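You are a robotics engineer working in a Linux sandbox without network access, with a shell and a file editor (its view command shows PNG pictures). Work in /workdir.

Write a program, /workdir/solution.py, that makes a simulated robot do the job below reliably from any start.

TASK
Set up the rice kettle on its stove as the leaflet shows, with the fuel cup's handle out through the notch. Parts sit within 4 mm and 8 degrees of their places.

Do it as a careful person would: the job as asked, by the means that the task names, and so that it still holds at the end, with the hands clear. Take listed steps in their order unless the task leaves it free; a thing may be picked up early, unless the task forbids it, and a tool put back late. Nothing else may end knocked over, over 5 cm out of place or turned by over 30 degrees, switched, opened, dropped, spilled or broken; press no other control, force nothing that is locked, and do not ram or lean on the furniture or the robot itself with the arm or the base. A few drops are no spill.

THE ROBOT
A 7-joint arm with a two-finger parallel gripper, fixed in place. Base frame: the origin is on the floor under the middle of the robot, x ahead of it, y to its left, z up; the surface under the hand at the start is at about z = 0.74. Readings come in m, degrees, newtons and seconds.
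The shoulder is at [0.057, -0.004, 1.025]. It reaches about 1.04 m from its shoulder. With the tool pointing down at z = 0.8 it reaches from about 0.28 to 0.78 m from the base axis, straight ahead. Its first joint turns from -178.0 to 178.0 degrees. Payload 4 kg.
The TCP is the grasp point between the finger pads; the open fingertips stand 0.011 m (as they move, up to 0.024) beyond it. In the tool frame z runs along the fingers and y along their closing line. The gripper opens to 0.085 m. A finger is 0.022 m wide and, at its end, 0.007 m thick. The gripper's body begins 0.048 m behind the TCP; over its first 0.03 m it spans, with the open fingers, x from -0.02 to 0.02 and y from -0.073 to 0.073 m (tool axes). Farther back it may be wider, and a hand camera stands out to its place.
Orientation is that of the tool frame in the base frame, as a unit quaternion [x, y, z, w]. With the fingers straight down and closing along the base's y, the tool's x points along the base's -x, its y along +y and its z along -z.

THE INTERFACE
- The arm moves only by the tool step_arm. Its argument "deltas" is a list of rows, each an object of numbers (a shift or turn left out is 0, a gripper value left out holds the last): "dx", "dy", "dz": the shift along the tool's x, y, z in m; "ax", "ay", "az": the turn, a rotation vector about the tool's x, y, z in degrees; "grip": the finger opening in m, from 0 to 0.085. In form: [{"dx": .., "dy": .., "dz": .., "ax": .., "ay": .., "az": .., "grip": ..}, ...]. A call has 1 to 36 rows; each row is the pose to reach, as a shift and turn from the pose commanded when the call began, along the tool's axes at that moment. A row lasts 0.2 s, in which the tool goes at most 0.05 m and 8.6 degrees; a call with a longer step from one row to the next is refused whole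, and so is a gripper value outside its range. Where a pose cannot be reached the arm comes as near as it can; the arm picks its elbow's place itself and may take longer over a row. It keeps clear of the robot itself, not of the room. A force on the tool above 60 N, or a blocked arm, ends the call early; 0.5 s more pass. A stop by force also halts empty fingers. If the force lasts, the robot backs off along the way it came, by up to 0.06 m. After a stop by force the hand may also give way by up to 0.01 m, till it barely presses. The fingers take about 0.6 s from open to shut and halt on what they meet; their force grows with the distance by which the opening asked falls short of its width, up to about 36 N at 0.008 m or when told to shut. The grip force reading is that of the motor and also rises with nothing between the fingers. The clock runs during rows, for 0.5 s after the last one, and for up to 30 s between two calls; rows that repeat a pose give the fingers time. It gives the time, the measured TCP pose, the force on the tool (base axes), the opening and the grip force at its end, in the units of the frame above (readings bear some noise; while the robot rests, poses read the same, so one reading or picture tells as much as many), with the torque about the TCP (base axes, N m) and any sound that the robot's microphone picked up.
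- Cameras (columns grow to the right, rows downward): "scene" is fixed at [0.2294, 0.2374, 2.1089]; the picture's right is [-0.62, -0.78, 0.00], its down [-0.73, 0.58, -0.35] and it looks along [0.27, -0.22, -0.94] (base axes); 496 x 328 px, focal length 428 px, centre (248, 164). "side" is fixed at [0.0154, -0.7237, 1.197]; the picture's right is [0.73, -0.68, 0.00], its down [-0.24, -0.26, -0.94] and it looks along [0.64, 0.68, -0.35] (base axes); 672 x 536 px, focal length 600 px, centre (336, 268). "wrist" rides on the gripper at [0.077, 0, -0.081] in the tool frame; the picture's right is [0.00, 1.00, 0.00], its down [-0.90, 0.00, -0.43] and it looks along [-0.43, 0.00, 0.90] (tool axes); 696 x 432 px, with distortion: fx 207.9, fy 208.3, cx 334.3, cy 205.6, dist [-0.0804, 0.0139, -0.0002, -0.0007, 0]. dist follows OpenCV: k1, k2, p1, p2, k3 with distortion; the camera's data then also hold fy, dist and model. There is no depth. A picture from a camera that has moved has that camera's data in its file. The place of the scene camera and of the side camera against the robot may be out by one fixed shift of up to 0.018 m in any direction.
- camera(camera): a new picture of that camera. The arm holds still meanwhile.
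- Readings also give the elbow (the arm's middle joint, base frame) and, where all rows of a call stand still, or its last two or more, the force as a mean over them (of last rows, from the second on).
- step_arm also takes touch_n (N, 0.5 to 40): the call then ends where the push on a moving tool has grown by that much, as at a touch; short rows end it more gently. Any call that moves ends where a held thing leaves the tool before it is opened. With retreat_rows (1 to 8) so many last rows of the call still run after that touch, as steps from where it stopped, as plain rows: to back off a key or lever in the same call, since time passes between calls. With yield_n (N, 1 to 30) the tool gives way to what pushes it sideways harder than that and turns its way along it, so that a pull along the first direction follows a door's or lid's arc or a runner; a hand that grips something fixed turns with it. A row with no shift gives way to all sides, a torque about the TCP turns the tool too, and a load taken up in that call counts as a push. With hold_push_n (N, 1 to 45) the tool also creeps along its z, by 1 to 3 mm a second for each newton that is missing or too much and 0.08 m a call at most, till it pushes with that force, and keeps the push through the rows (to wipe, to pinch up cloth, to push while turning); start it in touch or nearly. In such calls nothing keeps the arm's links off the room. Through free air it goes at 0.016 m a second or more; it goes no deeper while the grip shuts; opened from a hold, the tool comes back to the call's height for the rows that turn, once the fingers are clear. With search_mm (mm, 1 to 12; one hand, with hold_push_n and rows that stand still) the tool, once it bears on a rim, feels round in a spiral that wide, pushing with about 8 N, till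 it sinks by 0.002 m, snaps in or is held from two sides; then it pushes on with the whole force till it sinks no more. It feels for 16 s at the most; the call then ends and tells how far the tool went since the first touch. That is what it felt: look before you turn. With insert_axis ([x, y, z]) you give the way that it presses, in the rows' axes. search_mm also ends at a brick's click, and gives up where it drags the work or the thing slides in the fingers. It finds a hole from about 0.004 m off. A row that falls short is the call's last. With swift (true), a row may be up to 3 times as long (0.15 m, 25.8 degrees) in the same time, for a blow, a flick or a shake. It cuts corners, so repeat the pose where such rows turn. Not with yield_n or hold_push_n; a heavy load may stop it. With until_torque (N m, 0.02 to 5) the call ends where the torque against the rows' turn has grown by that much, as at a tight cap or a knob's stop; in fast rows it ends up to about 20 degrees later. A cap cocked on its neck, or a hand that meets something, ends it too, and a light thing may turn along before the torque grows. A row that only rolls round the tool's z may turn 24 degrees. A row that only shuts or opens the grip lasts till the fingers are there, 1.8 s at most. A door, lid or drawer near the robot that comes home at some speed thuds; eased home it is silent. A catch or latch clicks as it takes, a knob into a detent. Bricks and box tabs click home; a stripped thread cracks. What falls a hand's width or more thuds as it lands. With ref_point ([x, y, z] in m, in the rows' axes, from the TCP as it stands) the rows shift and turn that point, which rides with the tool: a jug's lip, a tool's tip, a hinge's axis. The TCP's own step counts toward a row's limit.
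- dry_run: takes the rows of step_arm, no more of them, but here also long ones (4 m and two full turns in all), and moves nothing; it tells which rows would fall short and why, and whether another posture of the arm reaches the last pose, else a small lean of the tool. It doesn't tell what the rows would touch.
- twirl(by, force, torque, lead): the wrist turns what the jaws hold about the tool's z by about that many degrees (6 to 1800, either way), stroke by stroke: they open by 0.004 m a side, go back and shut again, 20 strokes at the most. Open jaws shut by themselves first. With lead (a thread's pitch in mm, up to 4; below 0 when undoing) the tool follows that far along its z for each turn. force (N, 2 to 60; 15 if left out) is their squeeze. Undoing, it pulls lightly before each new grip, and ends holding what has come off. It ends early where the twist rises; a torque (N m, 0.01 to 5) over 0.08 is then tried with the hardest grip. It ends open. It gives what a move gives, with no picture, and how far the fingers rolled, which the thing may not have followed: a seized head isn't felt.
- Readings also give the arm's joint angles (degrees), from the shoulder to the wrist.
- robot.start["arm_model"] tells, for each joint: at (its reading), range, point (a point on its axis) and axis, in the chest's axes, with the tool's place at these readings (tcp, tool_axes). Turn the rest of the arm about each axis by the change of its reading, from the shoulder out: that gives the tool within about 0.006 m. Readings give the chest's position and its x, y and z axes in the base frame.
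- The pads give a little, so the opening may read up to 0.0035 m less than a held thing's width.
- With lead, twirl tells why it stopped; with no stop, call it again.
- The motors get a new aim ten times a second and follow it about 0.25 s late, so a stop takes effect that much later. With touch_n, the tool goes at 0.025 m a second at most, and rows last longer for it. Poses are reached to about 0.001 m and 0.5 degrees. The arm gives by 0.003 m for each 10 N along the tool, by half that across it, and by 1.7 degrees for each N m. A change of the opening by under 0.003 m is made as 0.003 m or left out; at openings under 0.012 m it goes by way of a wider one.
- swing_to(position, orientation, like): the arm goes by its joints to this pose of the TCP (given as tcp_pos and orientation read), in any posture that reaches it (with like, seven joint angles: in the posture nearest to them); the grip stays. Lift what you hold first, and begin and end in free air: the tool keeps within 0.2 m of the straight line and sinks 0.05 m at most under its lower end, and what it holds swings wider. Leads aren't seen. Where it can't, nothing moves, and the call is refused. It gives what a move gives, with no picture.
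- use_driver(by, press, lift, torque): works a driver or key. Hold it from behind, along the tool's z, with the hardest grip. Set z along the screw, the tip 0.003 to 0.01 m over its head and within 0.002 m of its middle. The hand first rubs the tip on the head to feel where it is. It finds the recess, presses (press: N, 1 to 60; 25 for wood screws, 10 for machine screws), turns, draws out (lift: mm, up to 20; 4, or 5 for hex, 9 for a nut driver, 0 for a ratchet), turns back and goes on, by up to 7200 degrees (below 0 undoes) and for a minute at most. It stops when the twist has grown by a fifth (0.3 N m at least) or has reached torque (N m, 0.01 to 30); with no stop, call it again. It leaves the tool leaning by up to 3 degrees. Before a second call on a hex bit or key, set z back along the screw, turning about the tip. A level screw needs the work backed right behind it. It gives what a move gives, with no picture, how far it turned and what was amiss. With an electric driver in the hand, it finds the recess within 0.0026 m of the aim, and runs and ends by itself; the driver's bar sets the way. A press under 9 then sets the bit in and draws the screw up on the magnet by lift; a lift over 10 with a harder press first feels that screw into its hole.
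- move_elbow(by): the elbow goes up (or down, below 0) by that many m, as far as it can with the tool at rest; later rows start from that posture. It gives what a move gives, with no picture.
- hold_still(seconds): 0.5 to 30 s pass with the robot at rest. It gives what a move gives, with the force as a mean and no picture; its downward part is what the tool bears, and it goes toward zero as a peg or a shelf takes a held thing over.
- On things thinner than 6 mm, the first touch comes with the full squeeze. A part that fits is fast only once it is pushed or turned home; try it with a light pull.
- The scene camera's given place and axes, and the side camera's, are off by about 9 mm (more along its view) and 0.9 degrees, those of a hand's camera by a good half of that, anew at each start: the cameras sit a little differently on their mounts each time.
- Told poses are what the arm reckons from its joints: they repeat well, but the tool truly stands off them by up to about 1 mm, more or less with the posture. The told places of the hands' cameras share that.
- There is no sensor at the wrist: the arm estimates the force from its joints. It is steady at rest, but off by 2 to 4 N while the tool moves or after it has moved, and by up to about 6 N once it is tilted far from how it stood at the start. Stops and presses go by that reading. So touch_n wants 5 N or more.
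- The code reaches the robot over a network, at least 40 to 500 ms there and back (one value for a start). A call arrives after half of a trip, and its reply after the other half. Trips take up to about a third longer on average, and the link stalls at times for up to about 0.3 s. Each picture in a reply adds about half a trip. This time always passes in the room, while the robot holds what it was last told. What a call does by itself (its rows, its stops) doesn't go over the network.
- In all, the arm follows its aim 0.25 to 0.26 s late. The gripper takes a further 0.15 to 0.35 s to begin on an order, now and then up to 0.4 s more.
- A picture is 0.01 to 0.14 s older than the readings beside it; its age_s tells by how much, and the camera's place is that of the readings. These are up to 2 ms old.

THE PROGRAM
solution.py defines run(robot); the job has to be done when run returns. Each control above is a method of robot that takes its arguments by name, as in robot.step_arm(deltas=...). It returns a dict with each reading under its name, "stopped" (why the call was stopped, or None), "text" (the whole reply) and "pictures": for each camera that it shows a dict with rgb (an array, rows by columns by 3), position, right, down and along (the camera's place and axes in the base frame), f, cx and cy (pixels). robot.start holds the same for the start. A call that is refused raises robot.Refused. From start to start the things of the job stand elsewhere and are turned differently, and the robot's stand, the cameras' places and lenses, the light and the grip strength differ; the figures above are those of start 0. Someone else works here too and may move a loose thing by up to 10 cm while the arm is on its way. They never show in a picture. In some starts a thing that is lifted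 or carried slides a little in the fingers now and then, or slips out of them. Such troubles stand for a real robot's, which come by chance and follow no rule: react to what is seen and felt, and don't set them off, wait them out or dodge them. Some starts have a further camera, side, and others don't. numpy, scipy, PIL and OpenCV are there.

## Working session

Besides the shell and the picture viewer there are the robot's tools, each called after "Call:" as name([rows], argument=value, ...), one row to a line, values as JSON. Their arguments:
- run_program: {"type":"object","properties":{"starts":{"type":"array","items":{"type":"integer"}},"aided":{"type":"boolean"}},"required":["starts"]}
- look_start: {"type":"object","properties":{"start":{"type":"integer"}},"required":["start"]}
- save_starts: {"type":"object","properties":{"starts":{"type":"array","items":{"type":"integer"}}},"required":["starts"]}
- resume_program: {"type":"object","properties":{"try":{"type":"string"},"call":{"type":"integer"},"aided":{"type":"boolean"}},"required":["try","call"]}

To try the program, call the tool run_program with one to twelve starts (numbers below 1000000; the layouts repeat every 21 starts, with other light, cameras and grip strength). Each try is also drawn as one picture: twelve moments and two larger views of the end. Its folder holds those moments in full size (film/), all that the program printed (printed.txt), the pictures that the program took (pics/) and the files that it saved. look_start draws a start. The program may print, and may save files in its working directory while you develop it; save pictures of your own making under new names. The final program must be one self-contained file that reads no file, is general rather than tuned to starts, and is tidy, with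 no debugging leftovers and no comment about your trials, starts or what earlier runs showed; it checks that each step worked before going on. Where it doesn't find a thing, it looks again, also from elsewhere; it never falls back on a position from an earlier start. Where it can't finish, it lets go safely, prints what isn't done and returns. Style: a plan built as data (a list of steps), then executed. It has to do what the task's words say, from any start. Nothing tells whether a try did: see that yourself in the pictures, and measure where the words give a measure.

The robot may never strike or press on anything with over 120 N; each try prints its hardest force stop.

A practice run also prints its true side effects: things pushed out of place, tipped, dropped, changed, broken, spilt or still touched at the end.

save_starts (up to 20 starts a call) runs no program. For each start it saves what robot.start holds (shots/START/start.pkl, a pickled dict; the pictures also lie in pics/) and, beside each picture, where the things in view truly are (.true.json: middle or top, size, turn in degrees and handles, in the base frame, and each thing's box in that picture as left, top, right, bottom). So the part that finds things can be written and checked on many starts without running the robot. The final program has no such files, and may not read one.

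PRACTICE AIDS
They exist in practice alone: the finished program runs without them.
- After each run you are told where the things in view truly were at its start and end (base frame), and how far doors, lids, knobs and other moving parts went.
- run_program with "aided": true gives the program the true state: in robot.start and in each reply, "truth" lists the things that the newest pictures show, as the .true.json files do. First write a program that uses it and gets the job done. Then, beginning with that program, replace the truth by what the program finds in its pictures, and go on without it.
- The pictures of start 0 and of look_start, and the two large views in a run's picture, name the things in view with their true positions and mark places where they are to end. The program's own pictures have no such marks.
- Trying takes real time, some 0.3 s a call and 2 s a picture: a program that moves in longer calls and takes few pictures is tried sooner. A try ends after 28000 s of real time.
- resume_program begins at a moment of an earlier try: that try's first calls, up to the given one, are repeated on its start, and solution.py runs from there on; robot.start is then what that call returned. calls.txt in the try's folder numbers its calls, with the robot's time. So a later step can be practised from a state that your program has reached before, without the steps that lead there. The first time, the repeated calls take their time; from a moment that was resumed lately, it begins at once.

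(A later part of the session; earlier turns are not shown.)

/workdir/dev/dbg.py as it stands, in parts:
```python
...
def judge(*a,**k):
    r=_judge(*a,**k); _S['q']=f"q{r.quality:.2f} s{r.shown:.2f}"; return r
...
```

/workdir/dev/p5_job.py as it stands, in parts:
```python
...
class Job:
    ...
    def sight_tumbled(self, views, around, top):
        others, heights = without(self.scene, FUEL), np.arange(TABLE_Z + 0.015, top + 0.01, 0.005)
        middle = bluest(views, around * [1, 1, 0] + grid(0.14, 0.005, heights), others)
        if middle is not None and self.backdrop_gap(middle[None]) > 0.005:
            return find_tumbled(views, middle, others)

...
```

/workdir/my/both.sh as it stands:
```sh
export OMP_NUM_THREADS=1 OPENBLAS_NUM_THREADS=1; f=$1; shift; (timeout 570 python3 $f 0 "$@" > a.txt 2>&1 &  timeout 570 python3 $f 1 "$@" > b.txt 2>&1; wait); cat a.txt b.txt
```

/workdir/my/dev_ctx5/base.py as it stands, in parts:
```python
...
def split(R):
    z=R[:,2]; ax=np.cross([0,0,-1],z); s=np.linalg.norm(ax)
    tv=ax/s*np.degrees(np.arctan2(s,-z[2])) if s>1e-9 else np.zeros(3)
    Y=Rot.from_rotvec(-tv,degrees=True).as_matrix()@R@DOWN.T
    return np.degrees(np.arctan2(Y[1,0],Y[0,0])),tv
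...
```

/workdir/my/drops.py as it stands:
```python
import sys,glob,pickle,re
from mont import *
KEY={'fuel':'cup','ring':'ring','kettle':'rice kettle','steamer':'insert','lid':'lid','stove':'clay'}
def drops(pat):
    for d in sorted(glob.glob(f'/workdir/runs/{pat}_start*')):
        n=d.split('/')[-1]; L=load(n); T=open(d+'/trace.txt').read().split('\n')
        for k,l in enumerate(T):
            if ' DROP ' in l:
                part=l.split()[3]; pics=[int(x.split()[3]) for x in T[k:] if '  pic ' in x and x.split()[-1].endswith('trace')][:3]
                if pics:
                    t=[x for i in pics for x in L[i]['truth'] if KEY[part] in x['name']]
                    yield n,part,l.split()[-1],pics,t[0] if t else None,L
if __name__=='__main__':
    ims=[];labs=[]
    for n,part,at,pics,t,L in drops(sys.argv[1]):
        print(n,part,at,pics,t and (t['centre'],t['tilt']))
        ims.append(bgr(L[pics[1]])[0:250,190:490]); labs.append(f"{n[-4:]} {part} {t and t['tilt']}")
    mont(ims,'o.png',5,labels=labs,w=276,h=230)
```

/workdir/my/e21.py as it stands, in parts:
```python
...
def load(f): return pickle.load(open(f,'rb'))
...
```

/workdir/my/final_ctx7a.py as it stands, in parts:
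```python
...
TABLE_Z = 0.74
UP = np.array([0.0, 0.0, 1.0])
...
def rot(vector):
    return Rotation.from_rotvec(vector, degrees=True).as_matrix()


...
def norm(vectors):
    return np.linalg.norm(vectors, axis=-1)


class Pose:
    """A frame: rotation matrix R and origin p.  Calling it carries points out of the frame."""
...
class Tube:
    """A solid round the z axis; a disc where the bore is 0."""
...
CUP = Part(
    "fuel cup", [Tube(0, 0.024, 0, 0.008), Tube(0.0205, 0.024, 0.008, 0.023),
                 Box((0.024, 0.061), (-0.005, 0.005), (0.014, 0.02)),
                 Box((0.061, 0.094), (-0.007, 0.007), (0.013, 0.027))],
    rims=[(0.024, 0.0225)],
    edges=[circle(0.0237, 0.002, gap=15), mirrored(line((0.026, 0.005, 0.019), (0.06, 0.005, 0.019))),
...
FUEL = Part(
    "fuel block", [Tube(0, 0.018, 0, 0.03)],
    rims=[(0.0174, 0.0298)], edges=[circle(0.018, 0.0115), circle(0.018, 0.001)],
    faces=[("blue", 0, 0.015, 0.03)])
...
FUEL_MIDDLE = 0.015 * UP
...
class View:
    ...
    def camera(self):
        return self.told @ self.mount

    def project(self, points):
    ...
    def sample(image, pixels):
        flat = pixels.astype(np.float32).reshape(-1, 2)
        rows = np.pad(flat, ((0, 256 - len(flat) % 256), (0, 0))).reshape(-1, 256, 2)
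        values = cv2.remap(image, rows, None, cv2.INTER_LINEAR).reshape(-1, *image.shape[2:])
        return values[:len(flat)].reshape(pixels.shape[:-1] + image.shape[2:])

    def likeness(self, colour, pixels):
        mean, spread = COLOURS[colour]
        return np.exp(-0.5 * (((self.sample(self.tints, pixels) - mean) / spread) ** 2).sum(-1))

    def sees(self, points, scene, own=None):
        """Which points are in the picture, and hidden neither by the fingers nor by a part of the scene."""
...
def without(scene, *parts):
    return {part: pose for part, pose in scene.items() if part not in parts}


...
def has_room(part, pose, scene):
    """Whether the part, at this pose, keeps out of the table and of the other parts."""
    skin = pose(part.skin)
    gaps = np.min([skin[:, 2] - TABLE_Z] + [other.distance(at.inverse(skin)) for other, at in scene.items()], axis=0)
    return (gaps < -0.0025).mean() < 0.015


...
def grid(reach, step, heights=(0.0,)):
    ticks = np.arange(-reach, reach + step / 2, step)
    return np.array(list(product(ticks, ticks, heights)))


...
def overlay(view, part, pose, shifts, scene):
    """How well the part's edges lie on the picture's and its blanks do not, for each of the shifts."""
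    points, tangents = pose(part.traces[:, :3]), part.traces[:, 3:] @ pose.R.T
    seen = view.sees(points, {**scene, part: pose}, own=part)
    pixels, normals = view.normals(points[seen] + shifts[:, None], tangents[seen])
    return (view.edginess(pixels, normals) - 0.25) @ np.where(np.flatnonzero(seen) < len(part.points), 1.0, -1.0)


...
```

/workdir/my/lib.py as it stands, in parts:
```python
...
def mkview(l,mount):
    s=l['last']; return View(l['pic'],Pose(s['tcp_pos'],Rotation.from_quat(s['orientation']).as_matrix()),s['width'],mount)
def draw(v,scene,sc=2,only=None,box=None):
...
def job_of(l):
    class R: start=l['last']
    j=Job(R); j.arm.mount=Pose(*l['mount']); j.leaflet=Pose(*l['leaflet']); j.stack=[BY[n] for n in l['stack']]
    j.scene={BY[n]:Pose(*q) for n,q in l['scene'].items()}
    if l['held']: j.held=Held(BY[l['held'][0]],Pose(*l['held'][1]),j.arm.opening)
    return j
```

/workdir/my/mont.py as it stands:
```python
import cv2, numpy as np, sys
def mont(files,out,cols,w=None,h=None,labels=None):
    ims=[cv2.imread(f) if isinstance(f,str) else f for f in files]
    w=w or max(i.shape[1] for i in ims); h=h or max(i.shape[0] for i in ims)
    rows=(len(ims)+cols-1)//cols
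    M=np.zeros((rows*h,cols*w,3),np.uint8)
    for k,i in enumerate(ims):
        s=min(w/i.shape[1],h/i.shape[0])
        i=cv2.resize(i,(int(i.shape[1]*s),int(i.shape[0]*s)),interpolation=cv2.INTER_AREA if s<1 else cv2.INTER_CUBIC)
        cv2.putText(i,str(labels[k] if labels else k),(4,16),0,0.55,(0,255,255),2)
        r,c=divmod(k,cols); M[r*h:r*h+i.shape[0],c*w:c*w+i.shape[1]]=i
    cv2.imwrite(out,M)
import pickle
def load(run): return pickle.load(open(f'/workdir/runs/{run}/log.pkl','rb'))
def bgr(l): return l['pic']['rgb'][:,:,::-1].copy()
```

```bash
cd /workdir/my && cat > e30.py <<'EOF'
from drops import *
ims=[];labs=[]
for pat in ('053','054'):
  for n,part,at,pics,t,L in drops(pat):
    if part!='fuel' : continue
    print(n,part,at,pics,t and {k:t[k] for k in t if k in('centre','tilt','yaw','size','foot_top_z','handles','axes')})
    for i in pics: ims.append(bgr(L[i])[0:280,150:550]); labs.append(f"{n[-4:]} {t and t['tilt']}")
print(t)
mont(ims,'o.png',4,labels=labs,w=340,h=238)
EOF
python3 e30.py
```

```text
053_start4000 fuel 0.052 [31, 32, 33] {'centre': [0.513, -0.006, 0.812], 'size': [0.048, 0.118, 0.027], 'yaw': -134.0, 'tilt': 52, 'foot_top_z': [0.754, 0.87]}
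053_start4001 fuel 0.045 [28, 29, 30] {'centre': [0.499, -0.019, 0.809], 'size': [0.048, 0.118, 0.027], 'yaw': -128.0, 'tilt': 46, 'foot_top_z': [0.754, 0.863]}
053_start4002 fuel 0.037 [29, 30, 31] {'centre': [0.621, 0.152, 0.809], 'size': [0.048, 0.118, 0.027], 'yaw': 29.0, 'tilt': 82, 'foot_top_z': [0.749, 0.87]}
053_start4003 fuel 0.039 [25, 26, 27] {'centre': [0.541, -0.02, 0.813], 'size': [0.048, 0.118, 0.027], 'yaw': 19.0, 'tilt': 84, 'foot_top_z': [0.75, 0.875]}
053_start4004 fuel 0.065 [28, 29, 30] {'centre': [0.626, 0.137, 0.758], 'size': [0.048, 0.118, 0.027], 'yaw': -138.0, 'tilt': 90, 'foot_top_z': [0.723, 0.792]}
053_start4005 fuel 0.106 [25, 26, 27] {'centre': [0.452, 0.277, 0.758], 'size': [0.048, 0.118, 0.027], 'yaw': 168.0, 'tilt': 90, 'foot_top_z': [0.723, 0.792]}
053_start4006 fuel 0.025 [25, 26, 27] {'centre': [0.498, -0.026, 0.811], 'size': [0.048, 0.118, 0.027], 'yaw': -106.0, 'tilt': 51, 'foot_top_z': [0.753, 0.869]}
{'name': 'wooden kettle lid', 'centre': [0.656, 0.063, 0.905], 'size': [0.106, 0.106, 0.042], 'yaw': -91.0, 'tilt': 0, 'foot_top_z': [0.884, 0.926]}
```

View /workdir/my/o.png

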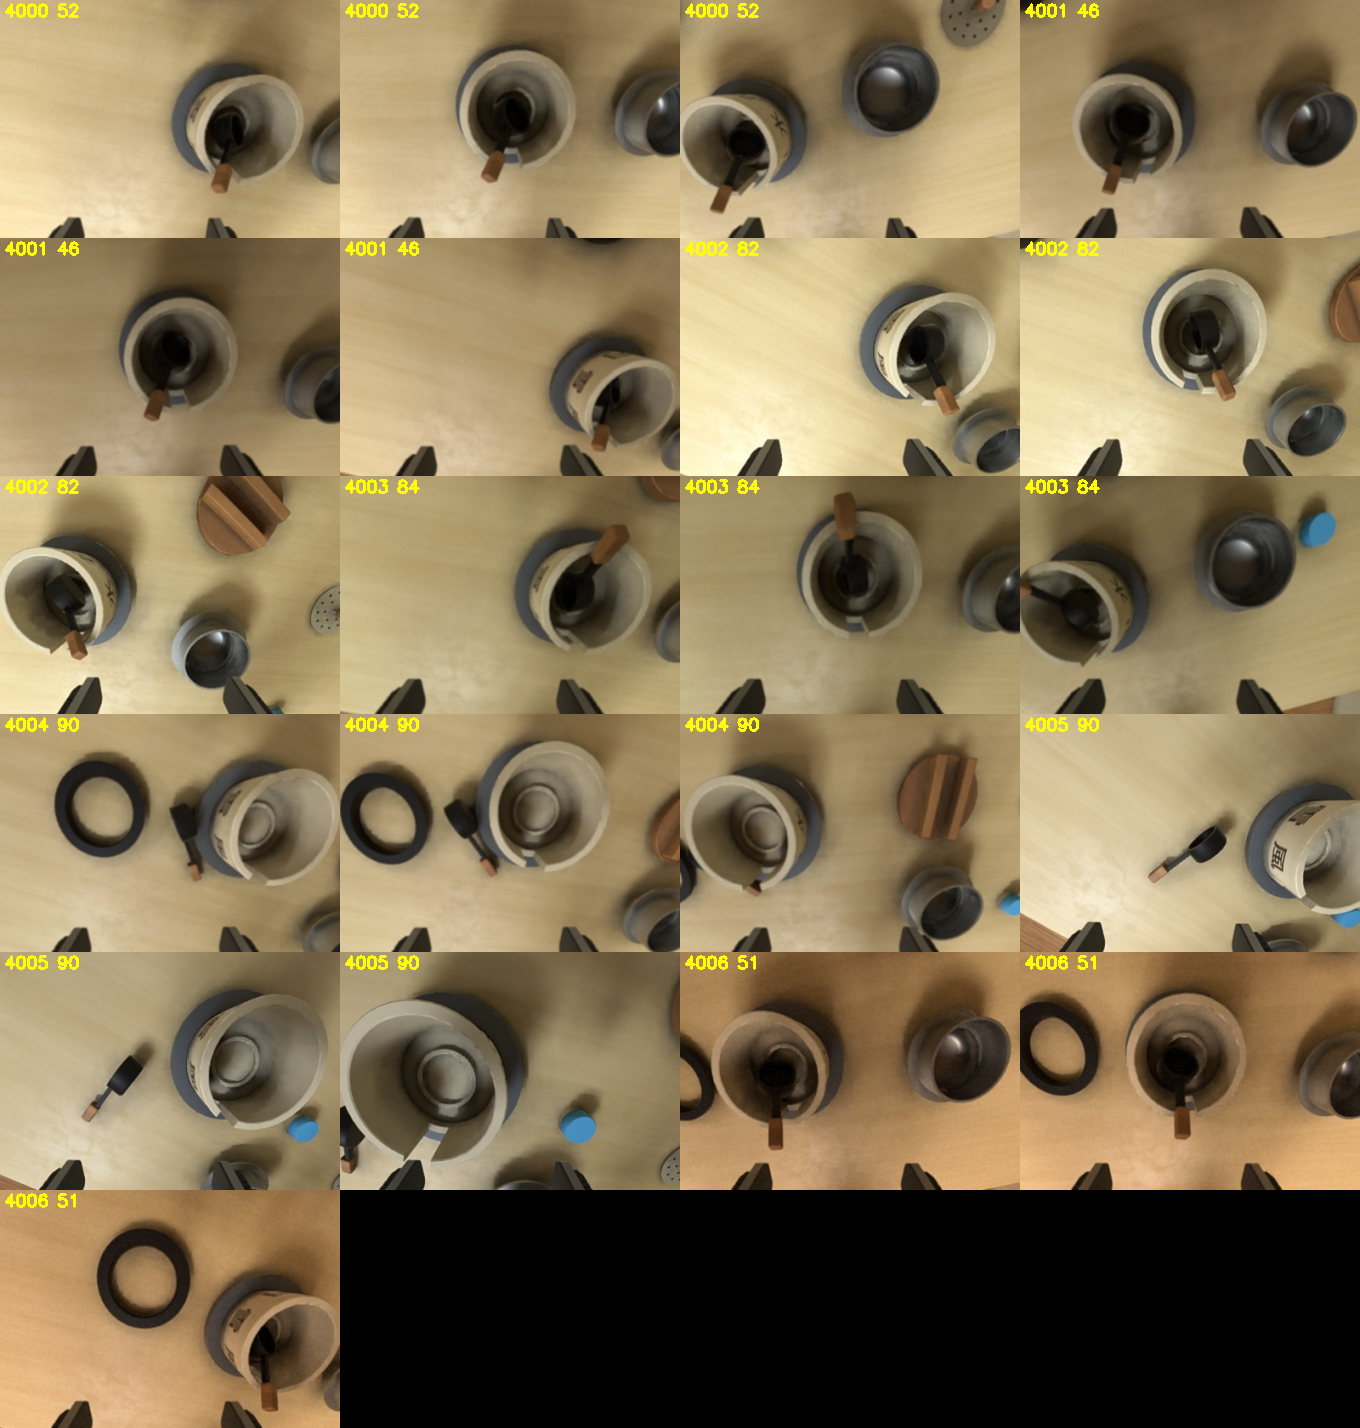

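```bash
cd /workdir/my && cat > e31.py <<'EOF'
from drops import drops
from lib import *
C=[]
for n,part,at,pics,t,L in drops('053'):
    if part=='fuel': C.append((n,t,[L[i] for i in pics]))
D=pickle.load(open('falls.pkl','rb'))
for n,i,name,t,ls in D:
    if name=='fuel cup': C.append((n,t,ls)); print(n,t['tilt'],t['centre'])
pickle.dump(C,open('cups.pkl','wb'))
ims=[]
for n,t,ls in C[:8]:
    j=job_of(ls[2]); v=mkview(ls[1],j.arm.mount)
    px=np.stack(np.meshgrid(np.arange(696),np.arange(432)),-1)
    iron,wood=(np.clip(v.likeness(c,px)/0.3,0,1) for c in ('iron','wood'))
    dark=np.clip((-v.tints[...,2]-1.2)/0.6,0,1)
    red=np.clip((v.tints[...,0]-0.08)/0.12,0,1)
    ims+=[bgr(ls[1])[0:250,200:500],(np.dstack([iron,0*iron,wood])*255).astype(np.uint8)[0:250,200:500],(np.dstack([dark,0*iron,red])*255).astype(np.uint8)[0:250,200:500]]
mont(ims,'o.png',6,w=240,h=200)
EOF
python3 e31.py
```

```text
034_start22 42 [0.562, 0.077, 0.807]
040_start52 0 [0.511, 0.148, 0.754]
053_start4000 0 [0.553, 0.377, 0.754]
```

View /workdir/my/o.png

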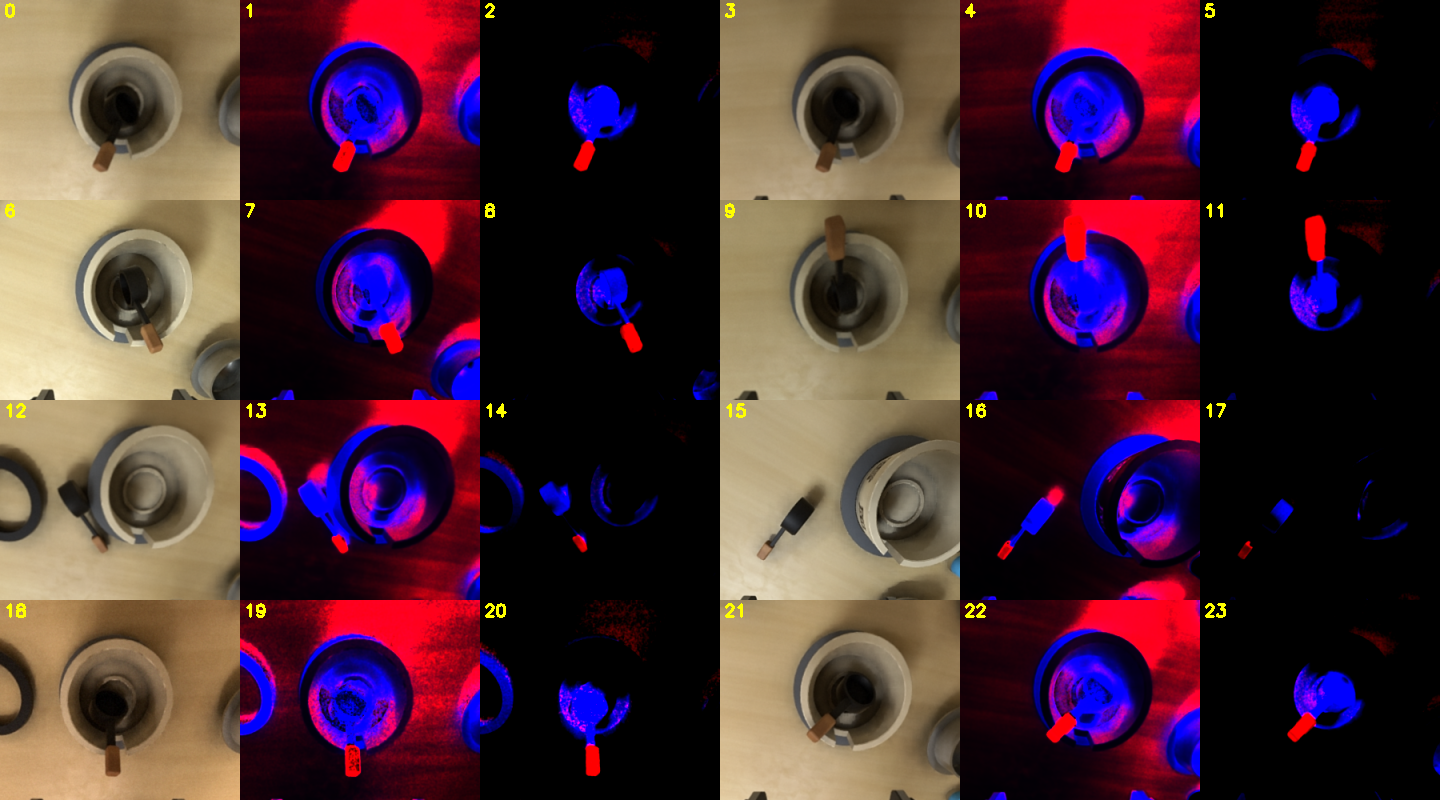

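```bash
cd /workdir/my && ls *.pkl; grep -l "sight_tumbled\|find_tumbled" *.py; cat > patchB.py <<'EOF'
HANDLE_MIDDLE = np.array([0.0775, 0.0, 0.02])

def surface(solids, spacing=0.003):
    def distance(points):
        return np.min([solid.distance(points) for solid in solids], axis=0)
    points = grid(0.1, spacing, np.arange(-0.0015, 0.035, spacing))
    points = points[np.abs(distance(points)) < spacing / 2]
    normals = np.array([distance(points + nudge) - distance(points - nudge) for nudge in 0.001 * np.eye(3)]).T
    normals /= norm(normals)[:, None] + 1e-9
    return points - distance(points)[:, None] * normals, normals

PAINT = {CUP: [("red", *surface(CUP.solids[3:],0.0025)), ("dark", *surface(CUP.solids[:3], 0.004))]}

def add_masks(view):
    view.masks = {"red": np.clip((view.tints[..., 0] - 0.05) / 0.12, 0, 1) * view.free,
                  "dark": np.clip((-view.tints[..., 2] - 0.5) / 1.5, 0, 1) * view.free}

def paint_overlay(view, part, pose, shifts, scene):
    score = 0.0
    for mask, points, normals in PAINT[part]:
        points = pose(points)
        rays = view.camera.p - points
        sizes = (rays * (normals @ pose.R.T)).sum(1) / norm(rays)
        seen = (sizes > 0) & view.sees(points, {**scene, part: pose}, own=part)
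        score += (2 * view.sample(view.masks[mask], view.project(points[seen] + shifts[:, None])) - 1) @ sizes[seen]
    return score

def reddest(views, places, scene):
    seen = np.array([view.sees(places, scene) for view in views])
    spots = [cv2.GaussianBlur(view.masks["red"], (0, 0), 4) - cv2.GaussianBlur(view.masks["red"], (0, 0), 16) for view in views]
    red = np.array([view.sample(spot, view.project(places)) for view, spot in zip(views, spots)])
    votes = np.where(seen, red - 0.1, 0).sum(0)
    return places[votes.argmax()], votes.max()

def find_cup(views, middle, scene, W=1.0):
    def scores(pose, shifts=np.zeros((1, 3)), edges=W):
        return sum(paint_overlay(view, CUP, pose, shifts, scene) + (edges and edges * overlay(view, CUP, pose, shifts, scene))
                   for view in views)

    def ranked(poses, shifts, edges=W):
        table = np.array([scores(pose, shifts, edges) for pose in poses])
        return [poses[row] + shifts[table[row].argmax()] for row in np.argsort(-table.max(1))]

    def turned(pose, angle):
        return [pose @ Pose(HANDLE_MIDDLE, rot(angle * axis)) @ Pose(-HANDLE_MIDDLE) for axis in np.vstack([np.diag([2.5,1,1]), -np.diag([2.5,1,1])])]

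    cube = grid(1, 1, range(-1, 2))
    poses = [Pose(middle, R) @ Pose(-HANDLE_MIDDLE) for R in Rotation.random(1500, random_state=0).as_matrix()]
    poses = [p for p in poses if p.p[2] > TABLE_Z - 0.02]
    poses = ranked(poses, np.zeros((1, 3)), 0)[:30]
    poses = ranked(poses, 0.003 * cube)[:10]
    for angle, step in ((8, 0.002), (6, 0.002), (4, 0.001), (3, 0.001), (2, 0.001), (1, 0.0005)):
        poses = [ranked([pose] + turned(pose, angle), step * cube)[0] for pose in poses]
    poses = ranked(poses, 0.0005 * cube)
    return [(p, scores(p)[0]) for p in poses]
EOF
cat > e32.py <<'EOF'
from lib import *
import lib,sys,time
exec(open('patchB.py').read(),lib.__dict__); from lib import *
C=pickle.load(open('cups.pkl','rb')); k0=int(sys.argv[1]); ims=[]
for k,(n,t,ls) in enumerate(C):
    if k%2!=k0: continue
    j=job_of(ls[2]); vs=[mkview(l,j.arm.mount) for l in ls]; [add_masks(v) for v in vs]; t0=time.time()
    others=without(j.scene,CUP); around=j.scene[CUP].p
    mid,vote=reddest(vs,around*[1,1,0]+grid(0.16,0.004,np.arange(TABLE_Z+0.007,TABLE_Z+0.15,0.004)),others)
    res=find_cup(vs,mid,others)
    print(k,n,'true tilt',t['tilt'],'vote',round(vote,2),'handle off',((res[0][0](HANDLE_MIDDLE)-mid)*1e3).round(),round(time.time()-t0),'s')
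    for pose,s in res[:4]: print('     ',round(pose.tilt),((pose((0.035,0,0.0135))-t['centre'])*1e3).round(1),round(s),round(judge(vs,CUP,pose,others).quality,2),has_room(CUP,pose,others))
    pose=res[0][0]
    for v in vs:
        u=v.project(pose((0.035,0,0.0135))).astype(int); x,y=max(u[0]-70,0),max(u[1]-70,0)
        ims.append(draw(v,{**others,CUP:pose},sc=2,only=[CUP],box=(x,y,x+140,y+140)))
mont(ims,f'o{k0}.png',6,w=240,h=240)
EOF
bash both.sh e32.py; python3 -c "
import cv2,numpy as np
cv2.imwrite('o.png',np.vstack([cv2.imread('o0.png'),cv2.imread('o1.png')]))"
```

```text
cal0.pkl
cal1.pkl
cups.pkl
f5000.pkl
falls.pkl
he0.pkl
he1.pkl
layouts.pkl
mounts.pkl
stove2.pkl
e29.py
e5.py
final_bbae.py
final_ctx6a.py
final_ctx6b.py
final_ctx7a.py
0 053_start4000 true tilt 52 vote 1.73 handle off [ 5. -3. -8.] 37 s
      52 [ 2.6  1.1 -1. ] 609 0.36 True
      53 [ 0.2  1.  -1.6] 607 0.43 True
      53 [ 0.5  1.1 -2. ] 604 0.39 True
      118 [4.4 0.6 1.6] 561 0.27 True
2 053_start4002 true tilt 82 vote 1.69 handle off [ 4.  5. -8.] 37 s
      128 [-0.1  4.5  1.3] 481 0.31 True
      127 [-0.1  4.8  1.7] 480 0.3 True
      39 [-2.9  3.  -0.4] 480 0.26 True
      129 [-0.1  5.1  1.3] 478 0.32 True
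4 053_start4004 true tilt 90 vote 1.33 handle off [ 7.  5. -6.] 29 s
      90 [-0.1 -0.9 -5.6] 214 0.28 False
      25 [  0.5  -0.7 -12.9] 195 0.35 False
      24 [  0.4  -0.6 -14.3] 194 0.36 False
      20 [  0.3  -1.2 -14.1] 192 0.32 False
6 053_start4006 true tilt 51 vote 1.67 handle off [ 6. -2. -9.] 37 s
      51 [ 2.   0.3 -0.3] 608 0.43 True
      120 [ 5.3 -1.3  3.2] 578 0.49 False
      122 [ 6.2 -1.2  3.9] 577 0.46 True
      120 [ 5.6 -1.4  3. ] 577 0.45 True
8 040_start52 true tilt 0 vote 1.74 handle off [2. 0. 1.] 32 s
      2 [ 0.6 -1.  -0.8] 566 0.71 True
      2 [ 0.7 -1.3 -0.7] 565 0.69 True
      6 [ 0.8 -1.1 -0.9] 563 0.65 True
      6 [ 0.7 -1.  -0.8] 560 0.65 False
1 053_start4001 true tilt 46 vote 1.72 handle off [-5.  5.  7.] 37 s
      46 [ 1.5 -0.5 -0.1] 571 0.4 True
      48 [ 1.3 -0.7 -0.6] 570 0.44 True
      124 [ 3.2 -3.2  2. ] 528 0.45 True
      123 [ 2.7 -3.2  1.6] 528 0.45 True
3 053_start4003 true tilt 84 vote 1.51 handle off [8. 1. 7.] 37 s
      123 [-4.1  2.   0.8] 518 0.23 True
      48 [-0.6  3.4 -2.1] 516 0.24 True
      123 [-3.8  2.3  0.9] 516 0.3 True
      49 [-0.6  3.4 -2.5] 515 0.25 True
5 053_start4005 true tilt 90 vote 1.28 handle off [3. 0. 1.] 28 s
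      92 [-0.7  0.2 -2.3] 140 0.47 True
      91 [-0.7  0.5 -2.3] 139 0.51 True
      94 [-0.9 -0.  -2.4] 131 0.39 False
      91 [ 1.3  4.3 -1.4] 76 0.28 False
7 034_start22 true tilt 42 vote 1.65 handle off [ 3. -4. -9.] 37 s
      42 [ 0.9 -0.2 -1.6] 602 0.45 True
      42 [ 0.9 -0.3 -1.7] 601 0.41 True
      42 [ 0.9 -0.1 -0.9] 601 0.44 True
      44 [ 0.8 -0.4 -1.1] 596 0.46 True
9 053_start4000 true tilt 0 vote 1.57 handle off [9. 1. 5.] 31 s
      5 [-1.2  0.1 -1.7] 541 0.56 False
      4 [-1.1 -0.  -2.4] 536 0.55 False
      21 [-1.1 -0.9 -2. ] 469 0.36 False
      25 [-0.5 -2.  -4.9] 456 0.38 False
```

View /workdir/my/o.png

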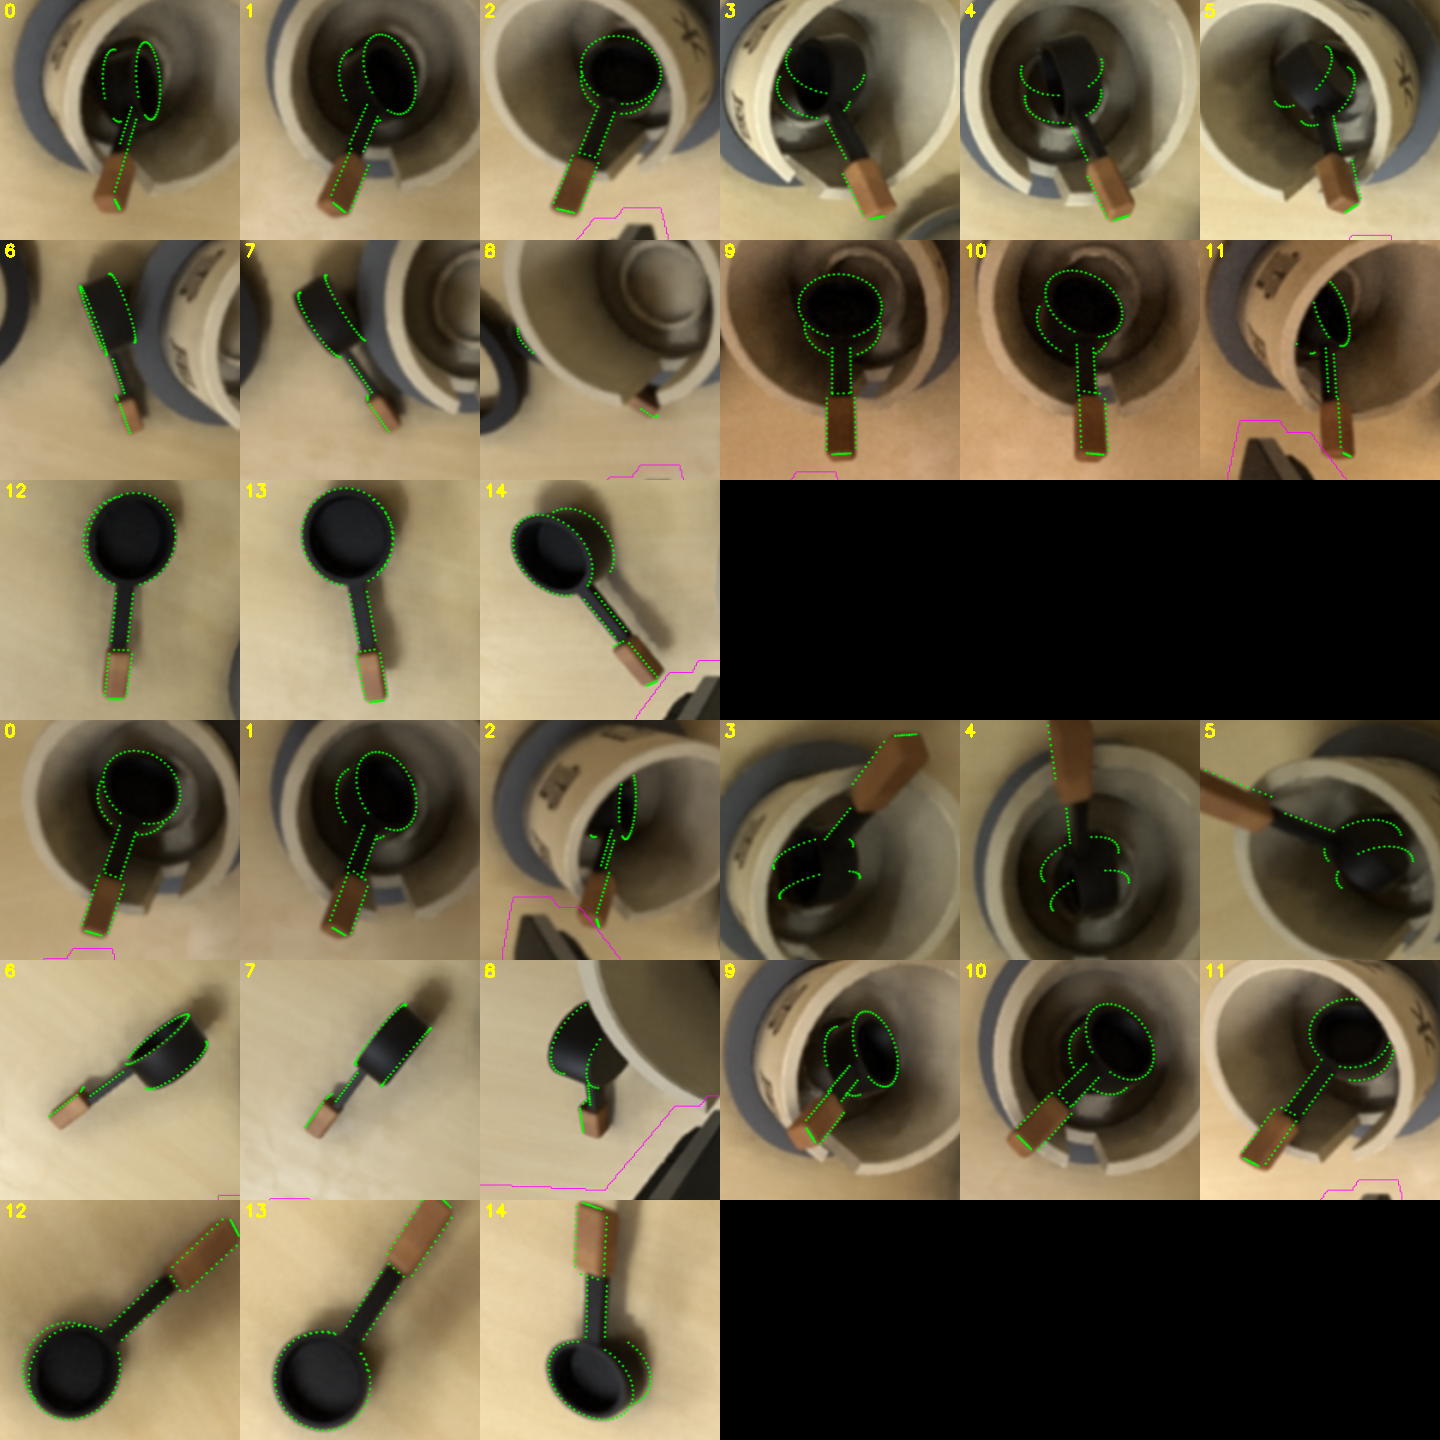

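```bash
cd /workdir/my && cat > patchB.py <<'EOF'
import os
HANDLE_MIDDLE = np.array([0.0775, 0.0, 0.02])

def surface(solids, spacing=0.003):
    def distance(points):
        return np.min([solid.distance(points) for solid in solids], axis=0)
    points = grid(0.1, spacing, np.arange(-0.0015, 0.035, spacing))
    points = points[np.abs(distance(points)) < spacing / 2]
    normals = np.array([distance(points + nudge) - distance(points - nudge) for nudge in 0.001 * np.eye(3)]).T
    normals /= norm(normals)[:, None] + 1e-9
    return points - distance(points)[:, None] * normals, normals

PAINT = {CUP: [("red", *surface(CUP.solids[3:],0.003)), ("dark", *surface([Tube(0,0.024,0,0.023),CUP.solids[2]], 0.004))]}
SIG,SC,W=[float(x) for x in os.environ.get('P','14,0.5,1').split(',')]
def add_masks(view):
    L=view.tints[...,2]
    view.masks = {"red": np.clip((view.tints[..., 0] - 0.05) / 0.12, 0, 1) * view.free,
                  "dark": np.clip(0.5+(cv2.GaussianBlur(L,(0,0),SIG)-L-0.15)/SC/2, 0, 1) * view.free}

def paint_overlay(view, part, pose, shifts, scene):
    score = 0.0
    for mask, points, normals in PAINT[part]:
        points = pose(points)
        rays = view.camera.p - points
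        sizes = (rays * (normals @ pose.R.T)).sum(1) / norm(rays)
        points, sizes = points[sizes > 0], sizes[sizes > 0]
        seen = view.sees(points, scene)
        score += (2 * view.sample(view.masks[mask], view.project(points[seen] + shifts[:, None])) - 1) @ sizes[seen]
    return score

def reddest(views, places, scene):
    seen = np.array([view.sees(places, scene) for view in views])
    spots = [cv2.GaussianBlur(view.masks["red"], (0, 0), 4) - cv2.GaussianBlur(view.masks["red"], (0, 0), 16) for view in views]
    red = np.array([view.sample(spot, view.project(places)) for view, spot in zip(views, spots)])
    votes = np.where(seen, red - 0.1, 0).sum(0)
    return places[votes.argmax()], votes.max()

def find_cup(views, middle, scene):
    scene={p:q for p,q in scene.items() if norm((q.p-middle)[:2])<0.18}
    def scores(pose, shifts=np.zeros((1, 3)), edges=W):
        return sum(paint_overlay(view, CUP, pose, shifts, scene) + (edges and edges * overlay(view, CUP, pose, shifts, scene))
                   for view in views)

    def ranked(poses, shifts, edges=W):
        table = np.array([scores(pose, shifts, edges) for pose in poses])
        return [poses[row] + shifts[table[row].argmax()] for row in np.argsort(-table.max(1))]

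    def turned(pose, turns):
        return [pose @ Pose(HANDLE_MIDDLE, rot(turn)) @ Pose(-HANDLE_MIDDLE) for turn in turns]

    cube = grid(1, 1, range(-1, 2))
    poses = [Pose(middle, rot(yaw*UP)@rot((0,-pitch,0))) @ Pose(-HANDLE_MIDDLE) for pitch in range(-20,90,12) for yaw in range(0,360,12)]
    pose = ranked(ranked(poses, np.zeros((1, 3)), 0)[:12], 0.003*grid(2,1,range(-3,4)),0)[0]
    poses = ranked(turned(pose,[(a,0,0) for a in range(0,360,30)]), 0.003 * cube)
    for angle, step in ((6, 0.002), (4, 0.002), (3, 0.001), (2, 0.001), (1, 0.0005)):
        poses = [ranked([pose] + turned(pose, angle*np.vstack([np.diag([2.5,1,1]), -np.diag([2.5,1,1])])), step * cube)[0] for pose in poses]
    poses = ranked(poses, 0.0005 * cube)
    return [(p, scores(p)[0]) for p in poses]
EOF
sed -i "s/    for pose,s in res\[:4\]: print.*/    print('     ',[(round(pose.tilt),round(norm(pose((0.035,0,0.0135))-t['centre'])*1e3),round(s)) for pose,s in res[:7]],round(judge(vs,CUP,res[0][0],others).quality,2))/" e32.py
P=14,0.5,1 bash both.sh e32.py
```

```text
0 053_start4000 true tilt 52 vote 1.73 handle off [  4.  -3. -10.] 7 s
      [(52, 4, 407), (52, 4, 405), (56, 3, 385), (118, 5, 370), (119, 5, 366), (47, 5, 364), (120, 5, 353)] 0.27
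2 053_start4002 true tilt 82 vote 1.69 handle off [ 4.  6. -9.] 8 s
      [(83, 2, 339), (39, 4, 330), (122, 4, 323), (128, 5, 317), (43, 5, 315), (46, 5, 307), (45, 5, 307)] 0.38
4 053_start4004 true tilt 90 vote 1.33 handle off [ 7.  5. -4.] 7 s
      [(91, 6, 251), (19, 9, 235), (17, 13, 234), (21, 14, 234), (113, 8, 217), (163, 8, 216), (150, 6, 213)] 0.27
6 053_start4006 true tilt 51 vote 1.67 handle off [ 3. -2. -9.] 7 s
      [(49, 1, 403), (49, 1, 403), (119, 8, 364), (124, 8, 362), (43, 1, 357), (104, 7, 336), (66, 5, 326)] 0.35
8 040_start52 true tilt 0 vote 1.74 handle off [ 2. -0.  0.] 7 s
      [(3, 2, 508), (3, 2, 508), (3, 2, 507), (164, 3, 448), (35, 1, 445), (165, 3, 427), (139, 5, 405)] 0.68
1 053_start4001 true tilt 46 vote 1.72 handle off [-4.  3.  7.] 7 s
      [(46, 2, 406), (45, 2, 399), (46, 2, 391), (41, 2, 375), (122, 6, 340), (127, 5, 338), (120, 7, 330)] 0.4
3 053_start4003 true tilt 84 vote 1.51 handle off [8. 2. 7.] 8 s
      [(85, 1, 336), (83, 2, 333), (122, 5, 314), (120, 5, 311), (51, 5, 308), (51, 5, 305), (118, 3, 301)] 0.32
5 053_start4005 true tilt 90 vote 1.28 handle off [ 4.  1. -1.] 5 s
      [(85, 3, 278), (85, 5, 256), (90, 4, 246), (93, 5, 205), (102, 7, 176), (22, 5, 152), (22, 5, 152)] 0.49
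7 034_start22 true tilt 42 vote 1.65 handle off [  3.  -5. -10.] 7 s
      [(43, 3, 392), (45, 2, 373), (42, 3, 372), (128, 3, 339), (44, 3, 333), (123, 4, 310), (110, 6, 294)] 0.46
9 053_start4000 true tilt 0 vote 1.57 handle off [10.  1.  4.] 5 s
      [(5, 2, 529), (3, 3, 525), (8, 2, 525), (164, 2, 458), (23, 4, 456), (162, 2, 432), (35, 3, 421)] 0.55
```

```bash
cd /workdir/dev && mkdir -p ../my/dev_ctx7 && cp p[1-5]_*.py ../my/dev_ctx7/ && cd ../my && cat > e33.py <<'EOF'
# collect fuel traces with truth, and the present code's answers
from lib import *
import os
out=[]
for d in sorted(glob.glob('/workdir/runs/*/log.pkl')):
    n=d.split('/')[-2]
    if int(n[:3])<30: continue
    L=pickle.load(open(d,'rb')); i=0
    while i+2<len(L):
        if all('fuel block' in l['tag'] and l['tag'].endswith('trace') for l in L[i:i+3]):
            t=[x for l in L[i:i+3] for x in l['truth'] or [] if 'block' in x['name']]
            if t and 'fuel block' in L[i+2]['scene']: out.append((n,i,t[0],L[i:i+3]))
            i+=3
        else: i+=1
print(len(out),[(o[0],o[2]['tilt']) for o in out])
pickle.dump(out,open('fuels.pkl','wb'))
EOF
python3 e33.py; cat > e34.py <<'EOF'
from lib import *
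import sys,time
D=pickle.load(open('fuels.pkl','rb')); k0=int(sys.argv[1]); E=[]; t0=time.time()
for k,(n,i,t,ls) in enumerate(D):
    if k%2!=k0: continue
    j=job_of(ls[2]); vs=[mkview(l,j.arm.mount) for l in ls]; b=j.scene[FUEL].p
    top=max([q.p[2]+p.height for p,q in without(j.scene,FUEL).items() if norm((q.p-b)[:2])<0.08]+[0.77])+0.01
    pose=j.sight_tumbled(vs,FUEL,top) if 'PAINT' in globals() else j.sight_tumbled(vs,b,top)
    if pose is None: print(k,n,'NONE',t['tilt']); continue
    e=norm(pose(FUEL_MIDDLE)-t['centre'])*1e3; E.append((e,abs(pose.tilt-t['tilt'])))
    if e>2.5 or E[-1][1]>5: print(k,n,t['tilt'],round(pose.tilt),round(e,1),flush=True)
print(len(E),np.mean(E,0).round(2),round((time.time()-t0)/len(E),1),'s')
EOF
bash both.sh e34.py
```

```text
25 [('039_start37', 0), ('039_start45', 0), ('039_start45', 0), ('039_start45', 0), ('056_start4100', 0), ('056_start4101', 42), ('056_start4101', 0), ('056_start4102', 0), ('056_start4102', 0), ('056_start4103', 36), ('056_start4103', 0), ('056_start4104', 14), ('056_start4104', 0), ('056_start4105', 0), ('056_start4106', 158), ('056_start4106', 158), ('056_start4106', 180), ('056_start4106', 90), ('056_start4106', 0), ('056_start4107', 16), ('056_start4107', 0), ('056_start4108', 12), ('056_start4108', 0), ('056_start4109', 9), ('056_start4109', 0)]
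13 [0.91 0.09] 6.5 s
11 056_start4104 14 11 2.8
12 [1.21 1.46] 6.5 s
```

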